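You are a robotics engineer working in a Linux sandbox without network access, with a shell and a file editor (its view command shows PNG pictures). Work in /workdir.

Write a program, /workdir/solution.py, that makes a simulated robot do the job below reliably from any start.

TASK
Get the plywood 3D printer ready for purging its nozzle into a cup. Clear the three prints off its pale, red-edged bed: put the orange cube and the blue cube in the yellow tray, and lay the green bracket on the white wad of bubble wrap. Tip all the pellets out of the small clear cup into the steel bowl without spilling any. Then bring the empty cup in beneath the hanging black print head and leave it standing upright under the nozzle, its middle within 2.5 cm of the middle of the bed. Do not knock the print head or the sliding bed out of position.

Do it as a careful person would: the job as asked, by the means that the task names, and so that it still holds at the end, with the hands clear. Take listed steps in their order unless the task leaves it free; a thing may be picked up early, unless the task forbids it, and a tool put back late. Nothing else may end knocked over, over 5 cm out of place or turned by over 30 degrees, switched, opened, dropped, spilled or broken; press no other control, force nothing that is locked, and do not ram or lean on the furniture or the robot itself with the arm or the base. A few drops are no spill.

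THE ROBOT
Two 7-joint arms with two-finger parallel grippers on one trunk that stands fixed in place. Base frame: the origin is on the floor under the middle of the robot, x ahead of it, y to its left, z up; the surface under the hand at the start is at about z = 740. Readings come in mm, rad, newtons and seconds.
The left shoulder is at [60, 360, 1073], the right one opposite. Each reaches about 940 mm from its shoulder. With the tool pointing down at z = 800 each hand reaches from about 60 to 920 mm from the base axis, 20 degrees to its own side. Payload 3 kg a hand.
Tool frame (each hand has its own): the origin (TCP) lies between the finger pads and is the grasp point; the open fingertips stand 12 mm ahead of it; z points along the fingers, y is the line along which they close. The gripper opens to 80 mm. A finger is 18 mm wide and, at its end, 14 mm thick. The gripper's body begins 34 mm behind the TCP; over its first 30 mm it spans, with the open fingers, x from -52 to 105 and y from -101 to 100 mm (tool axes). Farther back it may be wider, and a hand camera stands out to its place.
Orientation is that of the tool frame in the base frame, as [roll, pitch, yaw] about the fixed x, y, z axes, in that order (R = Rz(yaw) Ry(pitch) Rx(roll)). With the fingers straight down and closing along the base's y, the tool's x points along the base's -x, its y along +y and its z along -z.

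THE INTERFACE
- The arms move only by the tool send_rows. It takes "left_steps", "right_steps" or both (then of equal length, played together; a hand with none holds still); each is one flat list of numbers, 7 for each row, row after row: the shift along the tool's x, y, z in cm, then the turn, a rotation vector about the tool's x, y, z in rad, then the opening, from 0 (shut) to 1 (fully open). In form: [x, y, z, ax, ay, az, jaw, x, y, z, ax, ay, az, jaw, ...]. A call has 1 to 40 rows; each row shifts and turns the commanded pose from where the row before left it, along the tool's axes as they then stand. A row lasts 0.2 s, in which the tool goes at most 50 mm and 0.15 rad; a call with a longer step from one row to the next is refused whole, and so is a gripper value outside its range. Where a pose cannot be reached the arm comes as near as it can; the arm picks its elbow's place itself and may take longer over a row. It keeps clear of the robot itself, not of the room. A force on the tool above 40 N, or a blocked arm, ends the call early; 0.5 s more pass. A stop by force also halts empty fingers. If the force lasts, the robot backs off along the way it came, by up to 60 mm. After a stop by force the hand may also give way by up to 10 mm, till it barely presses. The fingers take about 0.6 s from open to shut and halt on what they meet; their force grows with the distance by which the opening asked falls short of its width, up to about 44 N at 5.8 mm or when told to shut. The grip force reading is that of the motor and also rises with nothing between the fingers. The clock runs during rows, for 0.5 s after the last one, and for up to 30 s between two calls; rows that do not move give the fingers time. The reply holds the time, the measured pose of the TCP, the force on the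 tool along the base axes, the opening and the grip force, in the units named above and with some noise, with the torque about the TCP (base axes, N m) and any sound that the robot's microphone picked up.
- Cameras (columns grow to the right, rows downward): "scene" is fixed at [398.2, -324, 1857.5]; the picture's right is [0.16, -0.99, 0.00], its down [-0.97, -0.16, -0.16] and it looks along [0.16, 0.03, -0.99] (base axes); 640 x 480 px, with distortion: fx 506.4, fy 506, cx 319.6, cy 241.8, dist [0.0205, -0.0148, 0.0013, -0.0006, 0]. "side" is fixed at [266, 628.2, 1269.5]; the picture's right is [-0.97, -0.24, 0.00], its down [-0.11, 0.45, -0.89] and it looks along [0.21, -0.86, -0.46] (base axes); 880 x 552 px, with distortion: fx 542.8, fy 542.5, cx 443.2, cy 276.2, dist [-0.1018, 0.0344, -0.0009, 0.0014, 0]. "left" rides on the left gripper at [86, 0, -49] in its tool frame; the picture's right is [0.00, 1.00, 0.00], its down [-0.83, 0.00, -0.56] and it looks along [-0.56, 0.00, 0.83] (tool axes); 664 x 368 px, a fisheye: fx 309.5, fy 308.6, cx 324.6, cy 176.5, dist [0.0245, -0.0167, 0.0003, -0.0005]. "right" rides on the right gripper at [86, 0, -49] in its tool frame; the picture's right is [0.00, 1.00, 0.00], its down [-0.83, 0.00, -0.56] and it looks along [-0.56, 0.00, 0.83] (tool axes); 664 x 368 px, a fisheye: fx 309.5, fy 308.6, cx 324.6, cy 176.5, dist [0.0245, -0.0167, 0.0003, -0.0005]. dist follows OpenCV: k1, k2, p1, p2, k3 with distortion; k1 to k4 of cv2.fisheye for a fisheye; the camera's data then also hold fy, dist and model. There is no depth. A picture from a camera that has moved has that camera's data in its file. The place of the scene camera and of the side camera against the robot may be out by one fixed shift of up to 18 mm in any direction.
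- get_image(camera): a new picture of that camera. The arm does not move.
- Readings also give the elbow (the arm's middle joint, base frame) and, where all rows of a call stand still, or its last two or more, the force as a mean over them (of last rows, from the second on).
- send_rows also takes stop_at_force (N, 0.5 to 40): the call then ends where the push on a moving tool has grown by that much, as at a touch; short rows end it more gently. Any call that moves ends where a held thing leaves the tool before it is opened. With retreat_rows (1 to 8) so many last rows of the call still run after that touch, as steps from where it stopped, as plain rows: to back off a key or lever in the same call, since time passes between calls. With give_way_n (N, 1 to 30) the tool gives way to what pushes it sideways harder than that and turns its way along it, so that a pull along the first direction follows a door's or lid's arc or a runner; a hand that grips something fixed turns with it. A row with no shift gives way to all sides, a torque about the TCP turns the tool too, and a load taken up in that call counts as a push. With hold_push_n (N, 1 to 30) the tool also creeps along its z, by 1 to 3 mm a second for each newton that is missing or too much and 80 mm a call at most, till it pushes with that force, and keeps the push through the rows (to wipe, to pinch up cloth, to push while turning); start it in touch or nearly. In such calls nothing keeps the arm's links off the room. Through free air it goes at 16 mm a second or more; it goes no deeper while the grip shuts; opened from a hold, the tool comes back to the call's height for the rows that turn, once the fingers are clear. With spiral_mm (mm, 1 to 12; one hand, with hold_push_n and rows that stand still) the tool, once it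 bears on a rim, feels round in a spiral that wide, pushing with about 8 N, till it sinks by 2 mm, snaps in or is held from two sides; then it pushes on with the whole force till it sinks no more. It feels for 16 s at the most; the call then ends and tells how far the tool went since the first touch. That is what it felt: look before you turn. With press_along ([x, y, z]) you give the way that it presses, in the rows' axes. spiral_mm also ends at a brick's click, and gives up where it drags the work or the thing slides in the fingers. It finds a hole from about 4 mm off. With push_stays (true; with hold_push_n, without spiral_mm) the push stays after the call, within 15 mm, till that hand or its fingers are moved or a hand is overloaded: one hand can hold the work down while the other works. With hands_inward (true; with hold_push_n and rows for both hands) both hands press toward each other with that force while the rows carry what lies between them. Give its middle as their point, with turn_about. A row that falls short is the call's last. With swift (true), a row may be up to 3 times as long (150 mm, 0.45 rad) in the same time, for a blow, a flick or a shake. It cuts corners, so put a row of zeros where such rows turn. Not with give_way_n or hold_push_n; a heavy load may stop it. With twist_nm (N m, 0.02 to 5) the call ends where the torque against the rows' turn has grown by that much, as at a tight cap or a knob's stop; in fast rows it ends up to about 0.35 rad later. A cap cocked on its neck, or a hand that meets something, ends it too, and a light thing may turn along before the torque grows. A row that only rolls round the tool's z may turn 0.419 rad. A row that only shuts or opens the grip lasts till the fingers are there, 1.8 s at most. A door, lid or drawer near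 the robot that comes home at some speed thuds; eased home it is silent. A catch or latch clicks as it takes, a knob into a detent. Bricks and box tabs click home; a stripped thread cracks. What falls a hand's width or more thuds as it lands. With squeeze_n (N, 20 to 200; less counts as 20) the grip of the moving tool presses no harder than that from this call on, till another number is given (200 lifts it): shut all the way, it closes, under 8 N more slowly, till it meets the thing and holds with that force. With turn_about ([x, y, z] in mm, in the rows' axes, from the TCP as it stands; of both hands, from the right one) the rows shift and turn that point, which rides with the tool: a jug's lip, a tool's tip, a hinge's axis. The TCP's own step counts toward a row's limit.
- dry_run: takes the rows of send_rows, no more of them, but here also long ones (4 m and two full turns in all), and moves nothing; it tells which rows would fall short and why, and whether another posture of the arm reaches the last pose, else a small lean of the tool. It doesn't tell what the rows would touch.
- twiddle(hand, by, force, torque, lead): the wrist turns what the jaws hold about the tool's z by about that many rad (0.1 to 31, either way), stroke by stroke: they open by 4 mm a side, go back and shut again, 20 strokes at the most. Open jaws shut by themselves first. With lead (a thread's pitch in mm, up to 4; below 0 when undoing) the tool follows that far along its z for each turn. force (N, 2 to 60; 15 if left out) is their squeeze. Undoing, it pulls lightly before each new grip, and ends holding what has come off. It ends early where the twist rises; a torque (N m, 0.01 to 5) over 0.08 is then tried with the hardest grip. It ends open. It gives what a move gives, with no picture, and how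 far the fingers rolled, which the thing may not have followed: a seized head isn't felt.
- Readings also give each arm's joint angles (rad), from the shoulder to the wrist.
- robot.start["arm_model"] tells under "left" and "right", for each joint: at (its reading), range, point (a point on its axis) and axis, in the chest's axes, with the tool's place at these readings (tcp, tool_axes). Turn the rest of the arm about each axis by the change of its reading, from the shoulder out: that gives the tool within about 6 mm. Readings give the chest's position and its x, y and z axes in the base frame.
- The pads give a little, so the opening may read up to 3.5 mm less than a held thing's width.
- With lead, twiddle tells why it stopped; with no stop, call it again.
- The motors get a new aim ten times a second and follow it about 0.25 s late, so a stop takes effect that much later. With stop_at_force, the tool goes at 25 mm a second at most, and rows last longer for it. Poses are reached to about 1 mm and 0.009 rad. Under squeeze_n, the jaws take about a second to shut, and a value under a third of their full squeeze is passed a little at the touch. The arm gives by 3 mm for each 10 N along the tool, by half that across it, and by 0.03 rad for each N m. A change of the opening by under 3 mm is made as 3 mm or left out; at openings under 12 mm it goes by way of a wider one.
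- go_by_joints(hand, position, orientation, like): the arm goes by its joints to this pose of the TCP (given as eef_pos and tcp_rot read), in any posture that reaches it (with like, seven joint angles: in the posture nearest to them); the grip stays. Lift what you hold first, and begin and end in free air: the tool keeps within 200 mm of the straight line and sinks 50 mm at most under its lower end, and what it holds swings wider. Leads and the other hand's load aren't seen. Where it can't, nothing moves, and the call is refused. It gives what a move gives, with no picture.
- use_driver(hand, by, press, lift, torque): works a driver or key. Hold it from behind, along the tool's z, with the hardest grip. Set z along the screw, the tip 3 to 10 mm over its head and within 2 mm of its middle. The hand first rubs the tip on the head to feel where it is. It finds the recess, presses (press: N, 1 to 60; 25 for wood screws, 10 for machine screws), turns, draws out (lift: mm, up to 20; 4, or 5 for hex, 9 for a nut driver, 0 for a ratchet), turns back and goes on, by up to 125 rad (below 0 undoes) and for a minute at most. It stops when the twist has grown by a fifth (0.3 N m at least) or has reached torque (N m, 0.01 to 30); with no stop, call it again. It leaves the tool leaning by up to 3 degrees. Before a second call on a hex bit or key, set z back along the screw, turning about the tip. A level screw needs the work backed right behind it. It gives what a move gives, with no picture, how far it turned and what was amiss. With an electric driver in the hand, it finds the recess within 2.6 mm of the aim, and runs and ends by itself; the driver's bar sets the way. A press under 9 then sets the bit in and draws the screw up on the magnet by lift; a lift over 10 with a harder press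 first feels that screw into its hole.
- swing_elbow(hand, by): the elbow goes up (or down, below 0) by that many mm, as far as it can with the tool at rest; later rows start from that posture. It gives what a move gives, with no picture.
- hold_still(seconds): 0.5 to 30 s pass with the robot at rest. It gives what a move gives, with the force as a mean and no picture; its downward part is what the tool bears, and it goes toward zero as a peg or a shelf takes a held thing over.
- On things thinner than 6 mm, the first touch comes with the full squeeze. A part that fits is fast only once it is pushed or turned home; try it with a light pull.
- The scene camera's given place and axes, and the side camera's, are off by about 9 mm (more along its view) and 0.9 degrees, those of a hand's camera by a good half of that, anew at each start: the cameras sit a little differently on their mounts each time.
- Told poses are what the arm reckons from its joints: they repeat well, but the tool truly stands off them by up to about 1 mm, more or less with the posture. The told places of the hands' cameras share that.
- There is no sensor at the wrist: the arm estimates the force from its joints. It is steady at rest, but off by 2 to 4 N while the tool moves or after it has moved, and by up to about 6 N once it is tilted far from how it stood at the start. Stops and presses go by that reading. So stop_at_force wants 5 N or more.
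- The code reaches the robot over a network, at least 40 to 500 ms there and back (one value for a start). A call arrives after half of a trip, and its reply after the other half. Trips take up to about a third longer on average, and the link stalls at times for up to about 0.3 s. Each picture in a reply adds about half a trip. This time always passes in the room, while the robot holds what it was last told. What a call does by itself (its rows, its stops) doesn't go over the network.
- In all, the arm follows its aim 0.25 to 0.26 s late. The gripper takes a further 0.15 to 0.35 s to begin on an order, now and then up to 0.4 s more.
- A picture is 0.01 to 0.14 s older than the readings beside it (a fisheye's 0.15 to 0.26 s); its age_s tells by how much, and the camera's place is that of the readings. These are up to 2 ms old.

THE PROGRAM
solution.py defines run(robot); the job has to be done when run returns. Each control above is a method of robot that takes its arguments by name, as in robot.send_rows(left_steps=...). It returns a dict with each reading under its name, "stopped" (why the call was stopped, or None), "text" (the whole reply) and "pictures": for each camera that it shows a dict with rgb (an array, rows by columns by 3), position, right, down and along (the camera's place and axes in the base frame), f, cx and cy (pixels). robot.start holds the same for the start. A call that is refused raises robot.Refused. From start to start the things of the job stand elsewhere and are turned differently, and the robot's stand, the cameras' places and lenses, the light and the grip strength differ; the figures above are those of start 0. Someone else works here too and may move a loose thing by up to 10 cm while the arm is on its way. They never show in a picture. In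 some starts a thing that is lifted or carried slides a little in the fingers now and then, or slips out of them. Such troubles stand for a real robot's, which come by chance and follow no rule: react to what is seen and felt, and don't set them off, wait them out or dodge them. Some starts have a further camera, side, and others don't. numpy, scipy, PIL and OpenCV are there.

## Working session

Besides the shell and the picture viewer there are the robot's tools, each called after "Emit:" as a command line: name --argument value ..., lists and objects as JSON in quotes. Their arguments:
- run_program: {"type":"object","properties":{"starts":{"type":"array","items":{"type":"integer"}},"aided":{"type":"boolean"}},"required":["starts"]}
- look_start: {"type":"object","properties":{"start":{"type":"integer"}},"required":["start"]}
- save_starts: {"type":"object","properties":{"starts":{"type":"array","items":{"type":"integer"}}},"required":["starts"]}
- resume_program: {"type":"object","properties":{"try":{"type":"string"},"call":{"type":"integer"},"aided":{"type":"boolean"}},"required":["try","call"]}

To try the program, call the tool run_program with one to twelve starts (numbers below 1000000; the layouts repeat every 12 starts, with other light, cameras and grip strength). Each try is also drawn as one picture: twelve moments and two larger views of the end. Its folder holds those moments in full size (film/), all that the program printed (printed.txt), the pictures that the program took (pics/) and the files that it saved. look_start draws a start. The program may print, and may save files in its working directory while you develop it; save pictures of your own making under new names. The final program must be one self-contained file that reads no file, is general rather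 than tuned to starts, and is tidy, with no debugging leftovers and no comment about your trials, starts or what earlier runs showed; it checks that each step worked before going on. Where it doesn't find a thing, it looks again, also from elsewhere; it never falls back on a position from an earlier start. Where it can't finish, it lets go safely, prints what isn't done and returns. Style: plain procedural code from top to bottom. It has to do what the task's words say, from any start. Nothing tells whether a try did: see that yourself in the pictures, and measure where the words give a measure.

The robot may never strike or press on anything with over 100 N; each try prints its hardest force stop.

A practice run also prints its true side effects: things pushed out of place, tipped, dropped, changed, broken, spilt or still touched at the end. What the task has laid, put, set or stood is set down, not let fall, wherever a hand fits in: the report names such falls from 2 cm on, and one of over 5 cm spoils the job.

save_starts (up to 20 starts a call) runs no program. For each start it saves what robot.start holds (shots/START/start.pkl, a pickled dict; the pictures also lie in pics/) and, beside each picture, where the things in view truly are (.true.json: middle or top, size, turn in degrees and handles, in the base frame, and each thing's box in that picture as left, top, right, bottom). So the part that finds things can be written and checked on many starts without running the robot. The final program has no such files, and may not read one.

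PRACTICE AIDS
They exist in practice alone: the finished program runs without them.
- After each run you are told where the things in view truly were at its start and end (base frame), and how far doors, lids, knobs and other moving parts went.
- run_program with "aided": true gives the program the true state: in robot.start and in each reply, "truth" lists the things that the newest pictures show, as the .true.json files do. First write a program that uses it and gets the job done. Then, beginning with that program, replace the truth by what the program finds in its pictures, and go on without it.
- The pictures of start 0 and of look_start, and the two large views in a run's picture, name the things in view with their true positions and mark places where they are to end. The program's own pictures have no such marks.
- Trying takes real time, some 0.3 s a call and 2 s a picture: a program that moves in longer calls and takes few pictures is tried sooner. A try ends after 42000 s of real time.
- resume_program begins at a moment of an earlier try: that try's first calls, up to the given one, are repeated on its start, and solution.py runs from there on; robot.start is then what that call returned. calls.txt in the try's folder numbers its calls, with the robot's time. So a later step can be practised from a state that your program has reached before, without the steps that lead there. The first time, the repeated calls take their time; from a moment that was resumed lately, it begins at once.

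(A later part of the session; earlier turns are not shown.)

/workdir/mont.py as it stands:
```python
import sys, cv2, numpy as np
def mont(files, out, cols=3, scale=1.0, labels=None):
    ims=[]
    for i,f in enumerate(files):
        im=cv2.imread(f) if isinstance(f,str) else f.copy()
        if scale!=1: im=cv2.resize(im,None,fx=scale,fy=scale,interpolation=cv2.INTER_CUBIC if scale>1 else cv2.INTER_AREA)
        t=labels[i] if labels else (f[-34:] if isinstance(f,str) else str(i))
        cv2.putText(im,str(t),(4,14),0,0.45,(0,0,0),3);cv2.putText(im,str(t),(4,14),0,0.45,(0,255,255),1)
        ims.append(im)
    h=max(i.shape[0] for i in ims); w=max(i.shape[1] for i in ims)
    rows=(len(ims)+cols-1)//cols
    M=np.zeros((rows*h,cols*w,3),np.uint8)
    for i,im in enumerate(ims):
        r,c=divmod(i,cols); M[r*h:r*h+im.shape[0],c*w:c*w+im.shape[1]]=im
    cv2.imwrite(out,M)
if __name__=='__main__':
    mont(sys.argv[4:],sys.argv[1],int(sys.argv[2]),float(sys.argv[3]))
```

View /workdir/tmp/a.png

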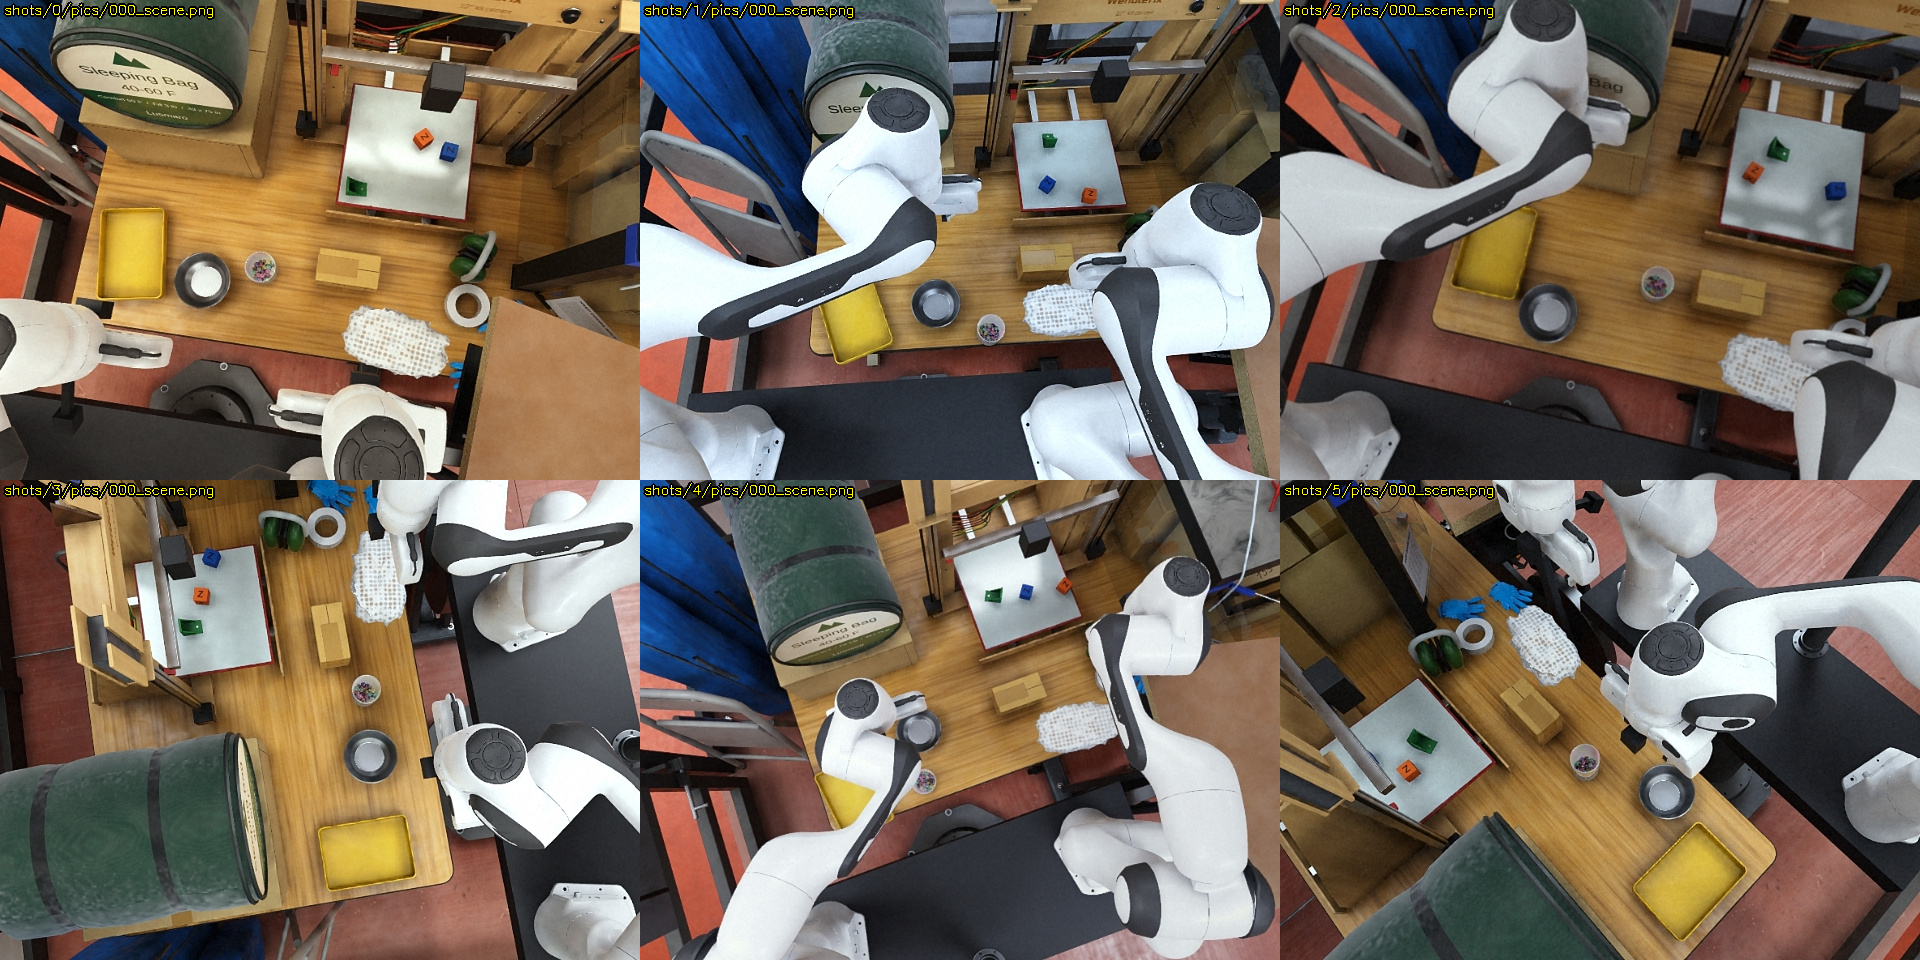

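View /workdir/tmp/b.png

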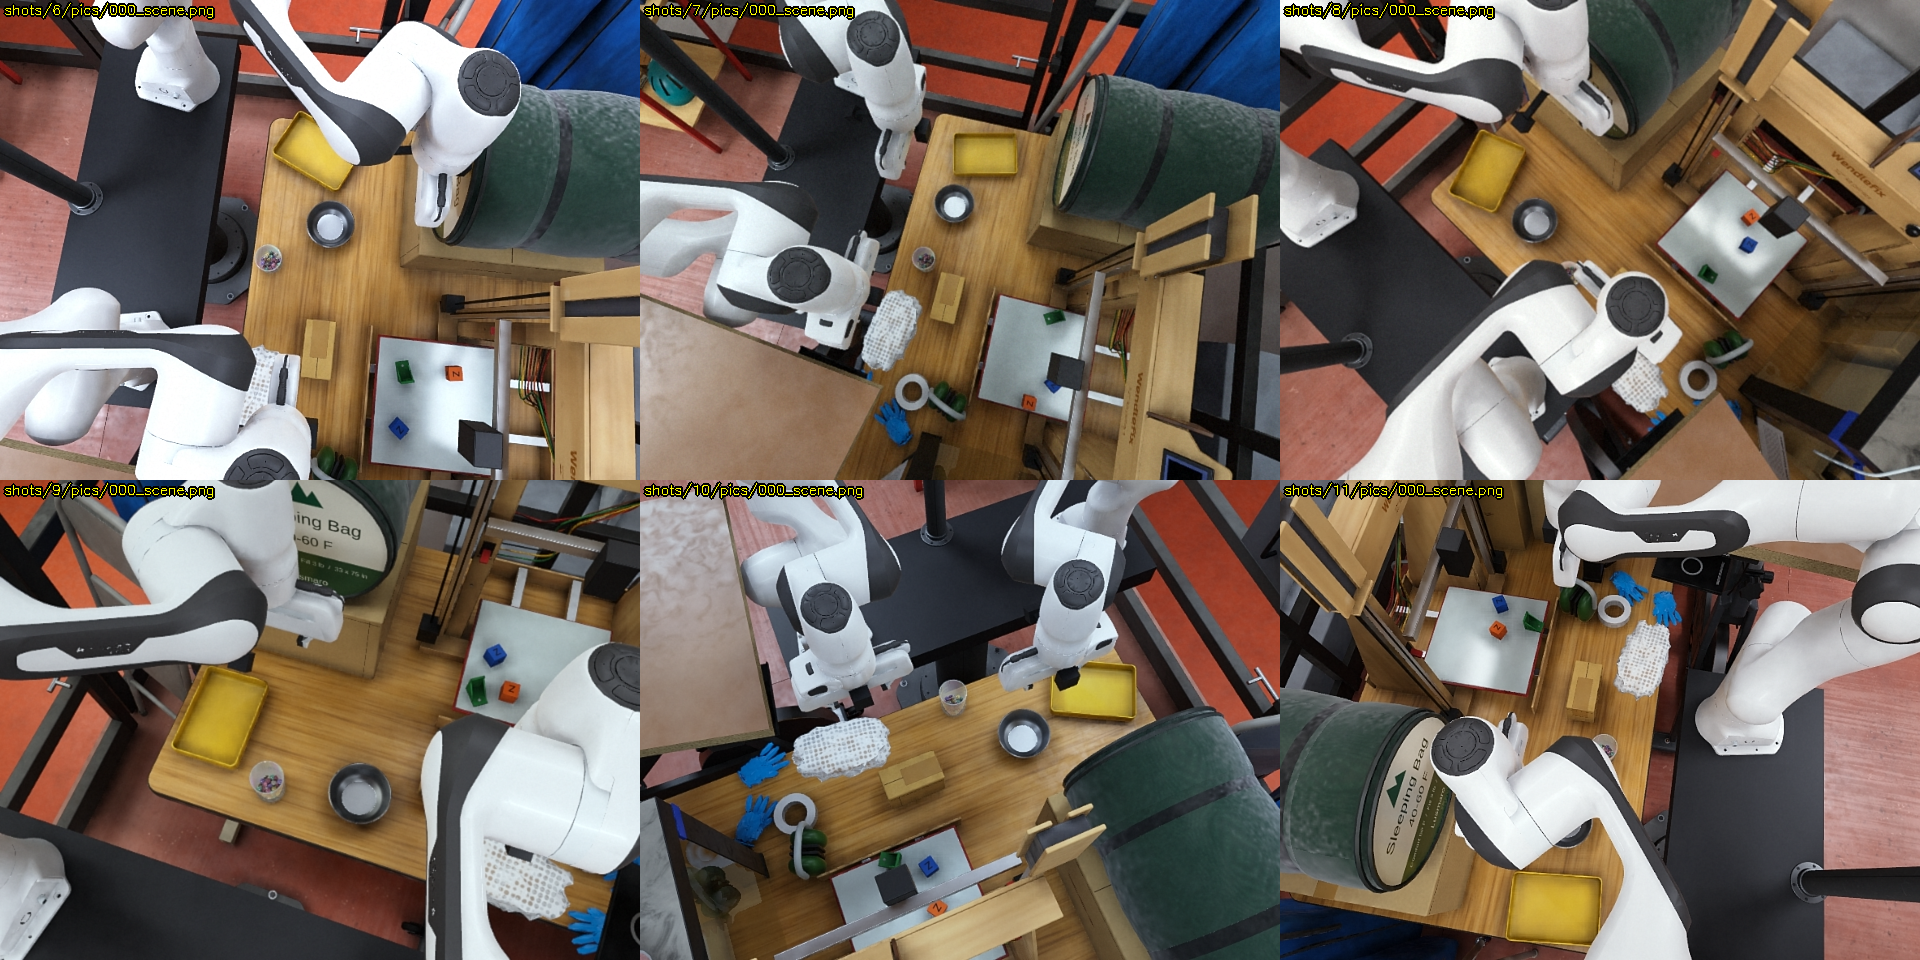

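```bash
cd /workdir && cat > tr.py <<'E'
import json,pickle,sys,glob
def truth(s):
    out=[];seen=set()
    for c in ['scene','right','left','side']:
        try: d=json.load(open(f'shots/{s}/pics/000_{c}.true.json'))
        except FileNotFoundError: continue
        for t in d['things']:
            k=(t['name'],tuple(t.get('centre',t.get('top'))))
            if k in seen: continue
            seen.add(k); out.append(t)
    return out
if __name__=='__main__':
  for s in map(int,sys.argv[1:]):
    d=pickle.load(open(f'shots/{s}/start.pkl','rb'))
    print('==',s,d['left_eef_pos'],d['right_eef_pos'],d['right_tcp_rot'],d['chest position'],list(d['pictures']), d['pictures']['scene']['position'])
    for t in sorted(truth(s),key=lambda t:t['name']):
        print('   ',t['name'],t.get('centre',t.get('top')),t.get('size',''),t.get('yaw',''),t.get('tilt',''),t.get('axis',''),t.get('now',''),t.get('handles',''))
E
python3 tr.py 0 1 2 3 4 5 6 7 8 9 10 11 12 13
```

```text
== 0 [333.6, -40.0, 1152.8] [294.8, -385.3, 1166.0] [-3.14, 0.002, -3.141] [0.1, -0.0, 1072.9] ['scene', 'right', 'left', 'side'] [ 398.2 -324.  1857.5]
    bike desk [178.0, -750.0, 1136.0]    [0.0, -0.29, 0.96] -0.0 [[122.0, -1006.0, 1155.0]]
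    bike load selector dial [286.0, -591.0, 1100.0]    [-0.14, -0.99, 0.0] 0.0 [[286.0, -588.0, 1100.0]]
    kitting tray floor [492.0, 109.0, 743.0] [176.0, 116.0] 10.0    
    pellet cup [497.0, -181.0, 780.0] [64.0, 62.0, 80.0] 168.0 0   
    plywood printer bed [795.0, -455.0, 804.0]    [-1.0, 0.0, 0.0] 60.0 [[655.0, -455.0, 807.0]]
    printed bracket [692.0, -355.0, 832.0] [30.0, 44.0, 40.0] 4.0 0   
    small carton [521.0, -362.0, 782.0] [130.0, 70.0, 85.0] -90.0 0   
    sorting bowl [455.0, -59.0, 763.0] [120.0, 117.0, 46.0] 95.0 0   
    test cube [818.0, -481.0, 827.0] [30.0, 30.0, 30.0] 43.0 0   
    test cube [797.0, -538.0, 827.0] [30.0, 30.0, 30.0] -7.0 0   
    wad of bubble wrap [387.0, -484.0, 775.0] [230.0, 130.0, 70.0] -98.0 0   
== 1 [405.3, -68.6, 1125.9] [268.7, -404.2, 1118.7] [3.141, 0.002, -3.142] [-0.0, -0.2, 1073.0] ['scene', 'right', 'left', 'side'] [  89.3  -95.1 1803.7]
    bike desk [78.0, -750.0, 1136.0]    [0.0, -0.29, 0.96] -0.0 [[22.0, -1006.0, 1155.0]]
    bike load selector dial [186.0, -591.0, 1100.0]    [-0.14, -0.99, 0.0] 0.0 [[186.0, -588.0, 1100.0]]
    kitting tray [319.0, 118.0, 755.0] [200.0, 140.0, 30.0] -161.0 0   
    kitting tray floor [319.0, 118.0, 743.0] [176.0, 116.0] -161.0    
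    packed sleeping bag [835.0, 0.0, 1103.0] [293.0, 435.0, 290.0] -90.0 0   
    pellet cup [258.0, -209.0, 780.0] [64.0, 62.0, 80.0] -103.0 0   
    plywood printer bed [695.0, -455.0, 804.0]    [-1.0, 0.0, 0.0] 60.0 [[555.0, -455.0, 807.0]]
    plywood printer gantry [709.0, -460.0, 1130.0]    [0.0, 0.0, 1.0] 240.0 
    plywood printer power switch [739.0, -283.0, 1034.0]    [0.0, 1.0, 0.0] -0.0 [[732.0, -283.0, 1031.0]]
    plywood printer print head [676.0, -455.0, 1132.0]    [0.0, -1.0, 0.0] 0.0 
    printed bracket [764.0, -413.0, 832.0] [30.0, 44.0, 40.0] 88.0 0   
    small carton [421.0, -362.0, 782.0] [130.0, 70.0, 85.0] -90.0 0   
    sorting bowl [332.0, -84.0, 763.0] [120.0, 117.0, 46.0] -6.0 0   
    test cube [581.0, -491.0, 827.0] [30.0, 30.0, 30.0] 76.0 0   
    test cube [619.0, -387.0, 827.0] [30.0, 30.0, 30.0] -43.0 0   
    wad of bubble wrap [301.0, -406.0, 775.0] [230.0, 130.0, 70.0] -88.0 0   
== 2 [604.8, 42.2, 1089.9] [342.6, -409.8, 1160.4] [3.142, 0.0, 3.141] [0.1, -0.1, 1073.0] ['scene', 'right', 'left', 'side'] [ 260.  -108.7 1837.6]
    bike desk [128.0, -700.0, 1136.0]    [0.0, -0.29, 0.96] -0.0 [[72.0, -956.0, 1155.0]]
    bike load selector dial [236.0, -541.0, 1100.0]    [-0.14, -0.99, 0.0] 0.0 [[236.0, -538.0, 1100.0]]
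    camping carton [845.0, 70.0, 849.0] [330.0, 380.0, 218.0] -90.0 0   
    filament feed tube [536.0, -729.0, 1250.0]      
    kitting tray [470.0, 180.0, 755.0] [200.0, 140.0, 30.0] 0.0 0   
    kitting tray floor [470.0, 180.0, 743.0] [176.0, 116.0] 0.0    
    packed sleeping bag [885.0, 50.0, 1103.0] [293.0, 435.0, 290.0] -90.0 0   
    pellet cup [460.0, -167.0, 780.0] [64.0, 62.0, 80.0] -35.0 0   
    plywood printer bed [745.0, -405.0, 804.0]    [-1.0, 0.0, 0.0] 60.0 [[605.0, -405.0, 807.0]]
    plywood printer power switch [789.0, -233.0, 1034.0]    [0.0, 1.0, 0.0] -0.0 [[782.0, -233.0, 1031.0]]
    plywood printer print head [726.0, -405.0, 1132.0]    [0.0, -1.0, 0.0] 0.0 
    printed bracket [788.0, -364.0, 832.0] [30.0, 44.0, 40.0] -5.0 0   
    sorting bowl [359.0, 35.0, 763.0] [120.0, 117.0, 46.0] 91.0 0   
    test cube [726.0, -316.0, 827.0] [30.0, 30.0, 30.0] -112.0 0   
    test cube [722.0, -486.0, 827.0] [30.0, 30.0, 30.0] -169.0 0   
    wad of bubble wrap [337.0, -434.0, 775.0] [230.0, 130.0, 70.0] -98.0 0   
== 3 [334.4, -29.1, 1147.8] [343.6, -441.8, 1101.8] [3.142, -0.002, -3.14] [0.1, 0.1, 1073.1] ['scene', 'right', 'left', 'side'] [ 536.5   -7.6 2201.1]
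    bike desk [128.0, -750.0, 1136.0]    [0.0, -0.29, 0.96] -0.0 [[72.0, -1006.0, 1155.0]]
    bike load selector dial [236.0, -591.0, 1100.0]    [-0.14, -0.99, 0.0] 0.0 [[236.0, -588.0, 1100.0]]
    ear muffs [535.0, -623.0, 809.0] [117.0, 75.0, 138.0] -20.0 0   
    filament feed tube [536.0, -779.0, 1250.0]      
    kitting tray floor [470.0, 130.0, 743.0] [176.0, 116.0] 0.0    
    pellet cup [414.0, -223.0, 780.0] [64.0, 62.0, 80.0] 16.0 0   
    plywood printer bed [745.0, -455.0, 804.0]    [-1.0, 0.0, 0.0] 60.0 [[605.0, -455.0, 807.0]]
    plywood printer gantry [759.0, -460.0, 1130.0]    [0.0, 0.0, 1.0] 240.0 
    plywood printer print head [726.0, -455.0, 1132.0]    [0.0, -1.0, 0.0] 0.0 
    printed bracket [772.0, -422.0, 832.0] [30.0, 44.0, 40.0] -89.0 0   
    small carton [471.0, -362.0, 782.0] [130.0, 70.0, 85.0] -90.0 0   
    sorting bowl [427.0, -78.0, 763.0] [120.0, 117.0, 46.0] 151.0 0   
    tape roll [436.0, -628.0, 752.0] [92.0, 92.0, 24.0] -90.0 0   
    test cube [739.0, -486.0, 827.0] [30.0, 30.0, 30.0] 166.0 0   
    test cube [705.0, -569.0, 827.0] [30.0, 30.0, 30.0] -29.0 0   
    wad of bubble wrap [337.0, -484.0, 775.0] [230.0, 130.0, 70.0] -98.0 0   
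== 4 [484.5, 24.5, 1057.1] [475.2, -512.5, 1153.5] [3.141, 0.0, -3.142] [-0.0, -0.1, 1072.9] ['scene', 'right', 'left', 'side'] [ 307.1  -81.9 2234.3]
    bike load selector dial [236.0, -541.0, 1100.0]    [-0.14, -0.99, 0.0] 0.0 [[236.0, -538.0, 1100.0]]
    ear muffs [535.0, -573.0, 809.0] [117.0, 75.0, 138.0] -20.0 0   
    enclosure left door [412.0, -809.0, 964.0]    [0.0, 0.0, -1.0] 41.0 [[343.0, -888.0, 1080.0]]
    filament feed tube [536.0, -729.0, 1250.0]      
    kitting tray [362.0, 189.0, 755.0] [200.0, 140.0, 30.0] 8.0 0   
    kitting tray floor [362.0, 189.0, 743.0] [176.0, 116.0] 8.0    
    pellet cup [337.0, -1.0, 780.0] [64.0, 62.0, 80.0] 36.0 0   
    plywood printer bed [745.0, -405.0, 804.0]    [-1.0, 0.0, 0.0] 60.0 [[605.0, -405.0, 807.0]]
    plywood printer gantry [759.0, -410.0, 1130.0]    [0.0, 0.0, 1.0] 240.0 
    plywood printer print head [726.0, -405.0, 1132.0]    [0.0, -1.0, 0.0] 0.0 
    printed bracket [738.0, -337.0, 832.0] [30.0, 44.0, 40.0] 154.0 0   
    safety glasses [599.0, -850.0, 1262.0] [134.0, 71.0, 44.0] -20.0 0   
    sorting bowl [470.0, -31.0, 763.0] [120.0, 117.0, 46.0] 74.0 0   
    test cube [697.0, -522.0, 827.0] [30.0, 30.0, 30.0] 120.0 0   
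    test cube [716.0, -421.0, 827.0] [30.0, 30.0, 30.0] -35.0 0   
    wad of bubble wrap [337.0, -434.0, 775.0] [230.0, 130.0, 70.0] -98.0 0   
== 5 [409.0, -36.3, 1057.4] [330.6, -354.7, 1138.8] [3.141, -0.002, 3.14] [-0.1, 0.1, 1073.0] ['scene', 'right', 'left', 'side'] [ 672.3  124.6 1819.2]
    bike desk [128.0, -700.0, 1136.0]    [0.0, -0.29, 0.96] -0.0 [[72.0, -956.0, 1155.0]]
    bike load selector dial [236.0, -541.0, 1100.0]    [-0.14, -0.99, 0.0] 0.0 [[236.0, -538.0, 1100.0]]
    filament feed tube [536.0, -729.0, 1250.0]      
    kitting tray [470.0, 180.0, 755.0] [200.0, 140.0, 30.0] 0.0 0   
    kitting tray floor [470.0, 180.0, 743.0] [176.0, 116.0] 0.0    
    pellet cup [464.0, -140.0, 780.0] [64.0, 62.0, 80.0] -107.0 0   
    plywood printer bed [745.0, -405.0, 804.0]    [-1.0, 0.0, 0.0] 60.0 [[605.0, -405.0, 807.0]]
    plywood printer gantry [759.0, -410.0, 1130.0]    [0.0, 0.0, 1.0] 240.0 
    plywood printer power switch [789.0, -233.0, 1034.0]    [0.0, 1.0, 0.0] -0.0 [[782.0, -233.0, 1031.0]]
    plywood printer print head [726.0, -405.0, 1132.0]    [0.0, -1.0, 0.0] 0.0 
    printed bracket [691.0, -397.0, 832.0] [30.0, 44.0, 40.0] -155.0 0   
    small carton [471.0, -312.0, 782.0] [130.0, 70.0, 85.0] -90.0 0   
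    sorting bowl [379.0, 23.0, 763.0] [120.0, 117.0, 46.0] -166.0 0   
    test cube [749.0, -365.0, 827.0] [30.0, 30.0, 30.0] 0.0 0   
    test cube [800.0, -443.0, 827.0] [30.0, 30.0, 30.0] -2.0 0   
    wad of bubble wrap [337.0, -434.0, 775.0] [230.0, 130.0, 70.0] -98.0 0   
== 6 [610.6, 9.4, 1156.4] [424.4, -401.1, 1136.7] [3.142, -0.002, -3.14] [0.1, -0.1, 1072.8] ['scene', 'right', 'left', 'side'] [ 475.8 -260.3 1858.9]
    bike load selector dial [236.0, -541.0, 1100.0]    [-0.14, -0.99, 0.0] 0.0 [[236.0, -538.0, 1100.0]]
    camping carton [845.0, 70.0, 849.0] [330.0, 380.0, 218.0] -90.0 0   
    filament feed tube [536.0, -729.0, 1250.0]      
    kitting tray floor [418.0, 185.0, 743.0] [176.0, 116.0] -26.0    
    packed sleeping bag [885.0, 50.0, 1103.0] [293.0, 435.0, 290.0] -90.0 0   
    pellet cup [331.0, -115.0, 780.0] [64.0, 62.0, 80.0] -53.0 0   
    plywood printer bed [745.0, -405.0, 804.0]    [-1.0, 0.0, 0.0] 60.0 [[605.0, -405.0, 807.0]]
    plywood printer gantry [759.0, -410.0, 1130.0]    [0.0, 0.0, 1.0] 240.0 
    plywood printer power switch [789.0, -233.0, 1034.0]    [0.0, 1.0, 0.0] -0.0 [[782.0, -233.0, 1031.0]]
    plywood printer print head [726.0, -405.0, 1132.0]    [0.0, -1.0, 0.0] 0.0 
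    printed bracket [667.0, -340.0, 832.0] [30.0, 44.0, 40.0] -167.0 0   
    small carton [471.0, -312.0, 782.0] [130.0, 70.0, 85.0] -90.0 0   
    sorting bowl [470.0, -10.0, 763.0] [120.0, 117.0, 46.0] -90.0 0   
    test cube [778.0, -332.0, 827.0] [30.0, 30.0, 30.0] -82.0 0   
    test cube [663.0, -460.0, 827.0] [30.0, 30.0, 30.0] 52.0 0   
    wad of bubble wrap [337.0, -434.0, 775.0] [230.0, 130.0, 70.0] -98.0 0   
== 7 [332.9, -44.9, 1144.4] [323.3, -360.7, 1109.4] [3.141, 0.0, 3.141] [-0.1, -0.0, 1072.8] ['scene', 'right', 'left', 'side'] [ 537.4 -385.6 1820.6]
    bike desk [128.0, -700.0, 1136.0]    [0.0, -0.29, 0.96] -0.0 [[72.0, -956.0, 1155.0]]
    bike load selector dial [236.0, -541.0, 1100.0]    [-0.14, -0.99, 0.0] 0.0 [[236.0, -538.0, 1100.0]]
    ear muffs [535.0, -573.0, 809.0] [117.0, 75.0, 138.0] -20.0 0   
    kitting tray floor [471.0, 156.0, 743.0] [176.0, 116.0] 14.0    
    pellet cup [378.0, -221.0, 780.0] [64.0, 62.0, 80.0] 113.0 0   
    plywood printer bed [745.0, -405.0, 804.0]    [-1.0, 0.0, 0.0] 60.0 [[605.0, -405.0, 807.0]]
    plywood printer gantry [759.0, -410.0, 1130.0]    [0.0, 0.0, 1.0] 240.0 
    plywood printer print head [726.0, -405.0, 1132.0]    [0.0, -1.0, 0.0] 0.0 
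    printed bracket [759.0, -295.0, 832.0] [30.0, 44.0, 40.0] -60.0 0   
    small carton [471.0, -312.0, 782.0] [130.0, 70.0, 85.0] -90.0 0   
    sorting bowl [419.0, -32.0, 763.0] [120.0, 117.0, 46.0] 81.0 0   
    tape roll [436.0, -578.0, 752.0] [92.0, 92.0, 24.0] -90.0 0   
    test cube [736.0, -517.0, 827.0] [30.0, 30.0, 30.0] 89.0 0   
    test cube [787.0, -460.0, 827.0] [30.0, 30.0, 30.0] -37.0 0   
    used glove [296.0, -614.0, 746.0] [113.0, 76.0, 12.0] 110.0 1   
    wad of bubble wrap [337.0, -434.0, 775.0] [230.0, 130.0, 70.0] -98.0 0   
== 8 [553.6, -85.4, 1162.4] [359.7, -409.1, 1108.3] [-3.142, 0.0, 3.142] [0.2, -0.2, 1072.9] ['scene', 'right', 'left', 'side'] [ 327.1 -397.6 1870.2]
    camping carton [795.0, -30.0, 849.0] [330.0, 380.0, 218.0] -90.0 0   
    ear muffs [485.0, -673.0, 809.0] [117.0, 75.0, 138.0] -20.0 0   
    kitting tray floor [399.0, 99.0, 743.0] [176.0, 116.0] 20.0    
    packed sleeping bag [835.0, -50.0, 1103.0] [293.0, 435.0, 290.0] -90.0 0   
    pellet cup [348.0, -263.0, 780.0] [64.0, 62.0, 80.0] 93.0 0   
    plywood printer bed [695.0, -505.0, 804.0]    [-1.0, 0.0, 0.0] 60.0 [[555.0, -505.0, 807.0]]
    plywood printer gantry [709.0, -510.0, 1130.0]    [0.0, 0.0, 1.0] 240.0 
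    plywood printer power switch [739.0, -333.0, 1034.0]    [0.0, 1.0, 0.0] -0.0 [[732.0, -333.0, 1031.0]]
    plywood printer print head [676.0, -505.0, 1132.0]    [0.0, -1.0, 0.0] 0.0 
    printed bracket [587.0, -515.0, 832.0] [30.0, 44.0, 40.0] 14.0 0   
    small carton [421.0, -412.0, 782.0] [130.0, 70.0, 85.0] -90.0 0   
    sorting bowl [389.0, -96.0, 763.0] [120.0, 117.0, 46.0] 113.0 0   
    tape roll [386.0, -678.0, 752.0] [92.0, 92.0, 24.0] -90.0 0   
    test cube [768.0, -495.0, 827.0] [30.0, 30.0, 30.0] -7.0 0   
    test cube [710.0, -537.0, 827.0] [30.0, 30.0, 30.0] -168.0 0   
    wad of bubble wrap [287.0, -534.0, 775.0] [230.0, 130.0, 70.0] -98.0 0   
== 9 [485.2, -13.5, 1124.5] [365.7, -380.2, 1123.7] [3.141, 0.0, 3.141] [0.0, -0.0, 1073.1] ['scene', 'right', 'left', 'side'] [  99.2 -200.4 1768.5]
    bike desk [128.0, -750.0, 1136.0]    [0.0, -0.29, 0.96] -0.0 [[72.0, -1006.0, 1155.0]]
    bike load selector dial [236.0, -591.0, 1100.0]    [-0.14, -0.99, 0.0] 0.0 [[236.0, -588.0, 1100.0]]
    kitting tray [470.0, 130.0, 755.0] [200.0, 140.0, 30.0] 0.0 0   
    kitting tray floor [470.0, 130.0, 743.0] [176.0, 116.0] 0.0    
    packed sleeping bag [885.0, 0.0, 1103.0] [293.0, 435.0, 290.0] -90.0 0   
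    pellet cup [358.0, -18.0, 780.0] [64.0, 62.0, 80.0] 73.0 0   
    plywood printer bed [745.0, -455.0, 804.0]    [-1.0, 0.0, 0.0] 60.0 [[605.0, -455.0, 807.0]]
    plywood printer gantry [759.0, -460.0, 1130.0]    [0.0, 0.0, 1.0] 240.0 
    plywood printer power switch [789.0, -283.0, 1034.0]    [0.0, 1.0, 0.0] -0.0 [[782.0, -283.0, 1031.0]]
    plywood printer print head [726.0, -455.0, 1132.0]    [0.0, -1.0, 0.0] 0.0 
    printed bracket [646.0, -354.0, 832.0] [30.0, 44.0, 40.0] -57.0 0   
    small carton [471.0, -362.0, 782.0] [130.0, 70.0, 85.0] -90.0 0   
    sorting bowl [393.0, -190.0, 763.0] [120.0, 117.0, 46.0] -151.0 0   
    test cube [665.0, -411.0, 827.0] [30.0, 30.0, 30.0] 90.0 0   
    test cube [738.0, -369.0, 827.0] [30.0, 30.0, 30.0] -46.0 0   
    wad of bubble wrap [337.0, -484.0, 775.0] [230.0, 130.0, 70.0] -98.0 0   
== 10 [484.2, -24.6, 1109.4] [385.2, -352.0, 1107.5] [-3.141, 0.0, 3.141] [0.0, -0.0, 1073.0] ['scene', 'right', 'left', 'side'] [ 880.6 -368.5 2093.7]
    bike load selector dial [236.0, -541.0, 1100.0]    [-0.14, -0.99, 0.0] 0.0 [[236.0, -538.0, 1100.0]]
    ear muffs [535.0, -573.0, 809.0] [117.0, 75.0, 138.0] -20.0 0   
    kitting tray [421.0, 168.0, 755.0] [200.0, 140.0, 30.0] -118.0 0   
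    kitting tray floor [421.0, 168.0, 743.0] [176.0, 116.0] -118.0    
    packed sleeping bag [885.0, 50.0, 1103.0] [293.0, 435.0, 290.0] -90.0 0   
    pellet cup [324.0, -153.0, 780.0] [64.0, 62.0, 80.0] -47.0 0   
    plywood printer bed [745.0, -405.0, 804.0]    [-1.0, 0.0, 0.0] 60.0 [[605.0, -405.0, 807.0]]
    plywood printer gantry [759.0, -410.0, 1130.0]    [0.0, 0.0, 1.0] 240.0 
    plywood printer power switch [789.0, -233.0, 1034.0]    [0.0, 1.0, 0.0] -0.0 [[782.0, -233.0, 1031.0]]
    plywood printer print head [726.0, -405.0, 1132.0]    [0.0, -1.0, 0.0] 0.0 
    printed bracket [624.0, -417.0, 832.0] [30.0, 44.0, 40.0] -33.0 0   
    small carton [471.0, -312.0, 782.0] [130.0, 70.0, 85.0] -90.0 0   
    sorting bowl [466.0, -37.0, 763.0] [120.0, 117.0, 46.0] -170.0 0   
    test cube [750.0, -362.0, 827.0] [30.0, 30.0, 30.0] -56.0 0   
    test cube [668.0, -348.0, 827.0] [30.0, 30.0, 30.0] -76.0 0   
    wad of bubble wrap [337.0, -434.0, 775.0] [230.0, 130.0, 70.0] -98.0 0   
== 11 [484.0, -36.1, 1087.0] [455.5, -493.5, 1123.7] [3.141, -0.002, -3.142] [-0.1, -0.0, 1073.1] ['scene', 'right', 'left', 'side'] [ 329.2   76.1 1834.5]
    bike load selector dial [186.0, -591.0, 1100.0]    [-0.14, -0.99, 0.0] 0.0 [[186.0, -588.0, 1100.0]]
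    ear muffs [485.0, -623.0, 809.0] [117.0, 75.0, 138.0] -20.0 0   
    filament feed tube [486.0, -779.0, 1250.0]      
    kitting tray floor [397.0, 147.0, 743.0] [176.0, 116.0] -174.0    
    packed sleeping bag [835.0, 0.0, 1103.0] [293.0, 435.0, 290.0] -90.0 0   
    pellet cup [349.0, -216.0, 780.0] [64.0, 62.0, 80.0] -105.0 0   
    plywood printer bed [695.0, -455.0, 804.0]    [-1.0, 0.0, 0.0] 60.0 [[555.0, -455.0, 807.0]]
    plywood printer gantry [709.0, -460.0, 1130.0]    [0.0, 0.0, 1.0] 240.0 
    plywood printer home button [745.0, -595.0, 1237.0]    [1.0, 0.0, 0.0] -0.0 [[742.0, -595.0, 1237.0]]
    plywood printer power switch [739.0, -283.0, 1034.0]    [0.0, 1.0, 0.0] -0.0 [[732.0, -283.0, 1031.0]]
    plywood printer print head [676.0, -455.0, 1132.0]    [0.0, -1.0, 0.0] 0.0 
    printed bracket [578.0, -509.0, 832.0] [30.0, 44.0, 40.0] -95.0 0   
    sorting bowl [406.0, -38.0, 763.0] [120.0, 117.0, 46.0] -128.0 0   
    test cube [663.0, -473.0, 827.0] [30.0, 30.0, 30.0] 67.0 0   
    test cube [676.0, -549.0, 827.0] [30.0, 30.0, 30.0] 124.0 0   
    wad of bubble wrap [287.0, -484.0, 775.0] [230.0, 130.0, 70.0] -98.0 0   
== 12 [408.1, -44.6, 1108.5] [354.4, -433.1, 1080.2] [3.141, -0.006, -3.14] [-0.0, 0.2, 1073.2] ['scene', 'right', 'left', 'side'] [ 667.7    3.1 1843.7]
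    bike desk [178.0, -750.0, 1136.0]    [0.0, -0.29, 0.96] -0.0 [[122.0, -1006.0, 1155.0]]
    bike desk clamp knob [140.0, -693.0, 847.0]    [0.0, -0.96, -0.29] 180.0 [[140.0, -690.0, 848.0]]
    ear muffs [585.0, -623.0, 809.0] [117.0, 75.0, 138.0] -20.0 0   
    kitting tray [492.0, 109.0, 755.0] [200.0, 140.0, 30.0] 10.0 0   
    kitting tray floor [492.0, 109.0, 743.0] [176.0, 116.0] 10.0    
    pellet cup [497.0, -181.0, 780.0] [64.0, 62.0, 80.0] 168.0 0   
    plywood printer bed [795.0, -455.0, 804.0]    [-1.0, 0.0, 0.0] 60.0 [[655.0, -455.0, 807.0]]
    plywood printer print head [776.0, -455.0, 1132.0]    [0.0, -1.0, 0.0] 0.0 
    printed bracket [692.0, -355.0, 832.0] [30.0, 44.0, 40.0] 4.0 0   
    small carton [521.0, -362.0, 782.0] [130.0, 70.0, 85.0] -90.0 0   
    sorting bowl [455.0, -59.0, 763.0] [120.0, 117.0, 46.0] 95.0 0   
    tape roll [486.0, -628.0, 752.0] [92.0, 92.0, 24.0] -90.0 0   
    test cube [818.0, -481.0, 827.0] [30.0, 30.0, 30.0] 43.0 0   
    test cube [797.0, -538.0, 827.0] [30.0, 30.0, 30.0] -7.0 0   
    used glove [346.0, -664.0, 746.0] [113.0, 76.0, 12.0] 110.0 1   
    wad of bubble wrap [387.0, -484.0, 775.0] [230.0, 130.0, 70.0] -98.0 0   
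== 13 [332.3, -52.2, 1147.6] [400.5, -527.6, 1121.8] [-3.141, 0.0, 3.142] [-0.1, -0.1, 1073.0] ['scene', 'right', 'left', 'side'] [ 526.9  215.2 1787.2]
    bike load selector dial [186.0, -591.0, 1100.0]    [-0.14, -0.99, 0.0] 0.0 [[186.0, -588.0, 1100.0]]
    ear muffs [485.0, -623.0, 809.0] [117.0, 75.0, 138.0] -20.0 0   
    enclosure left door [362.0, -859.0, 964.0]    [0.0, 0.0, -1.0] 41.0 [[293.0, -938.0, 1080.0]]
    filament feed tube [486.0, -779.0, 1250.0]      
    kitting tray floor [319.0, 118.0, 743.0] [176.0, 116.0] -161.0    
    pellet cup [258.0, -209.0, 780.0] [64.0, 62.0, 80.0] -103.0 0   
    plywood printer bed [695.0, -455.0, 804.0]    [-1.0, 0.0, 0.0] 60.0 [[555.0, -455.0, 807.0]]
    plywood printer gantry [709.0, -460.0, 1130.0]    [0.0, 0.0, 1.0] 240.0 
    plywood printer home button [745.0, -595.0, 1237.0]    [1.0, 0.0, 0.0] -0.0 [[742.0, -595.0, 1237.0]]
    plywood printer print head [676.0, -455.0, 1132.0]    [0.0, -1.0, 0.0] 0.0 
    printed bracket [764.0, -413.0, 832.0] [30.0, 44.0, 40.0] 88.0 0   
    small carton [421.0, -362.0, 782.0] [130.0, 70.0, 85.0] -90.0 0   
    sorting bowl [332.0, -84.0, 763.0] [120.0, 117.0, 46.0] -6.0 0   
    test cube [581.0, -491.0, 827.0] [30.0, 30.0, 30.0] 76.0 0   
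    test cube [619.0, -387.0, 827.0] [30.0, 30.0, 30.0] -43.0 0   
    wad of bubble wrap [301.0, -406.0, 775.0] [230.0, 130.0, 70.0] -88.0 0   
```

```bash
cd /workdir && python3 mont.py tmp/a.png 2 1 shots/{1,2,3,4,5,6}/pics/000_side.png; python3 mont.py tmp/b.png 3 1 shots/{0,1,2,3,4,5,6,7,8,9,10,11}/pics/000_right.png
```

```text
(no output)
```

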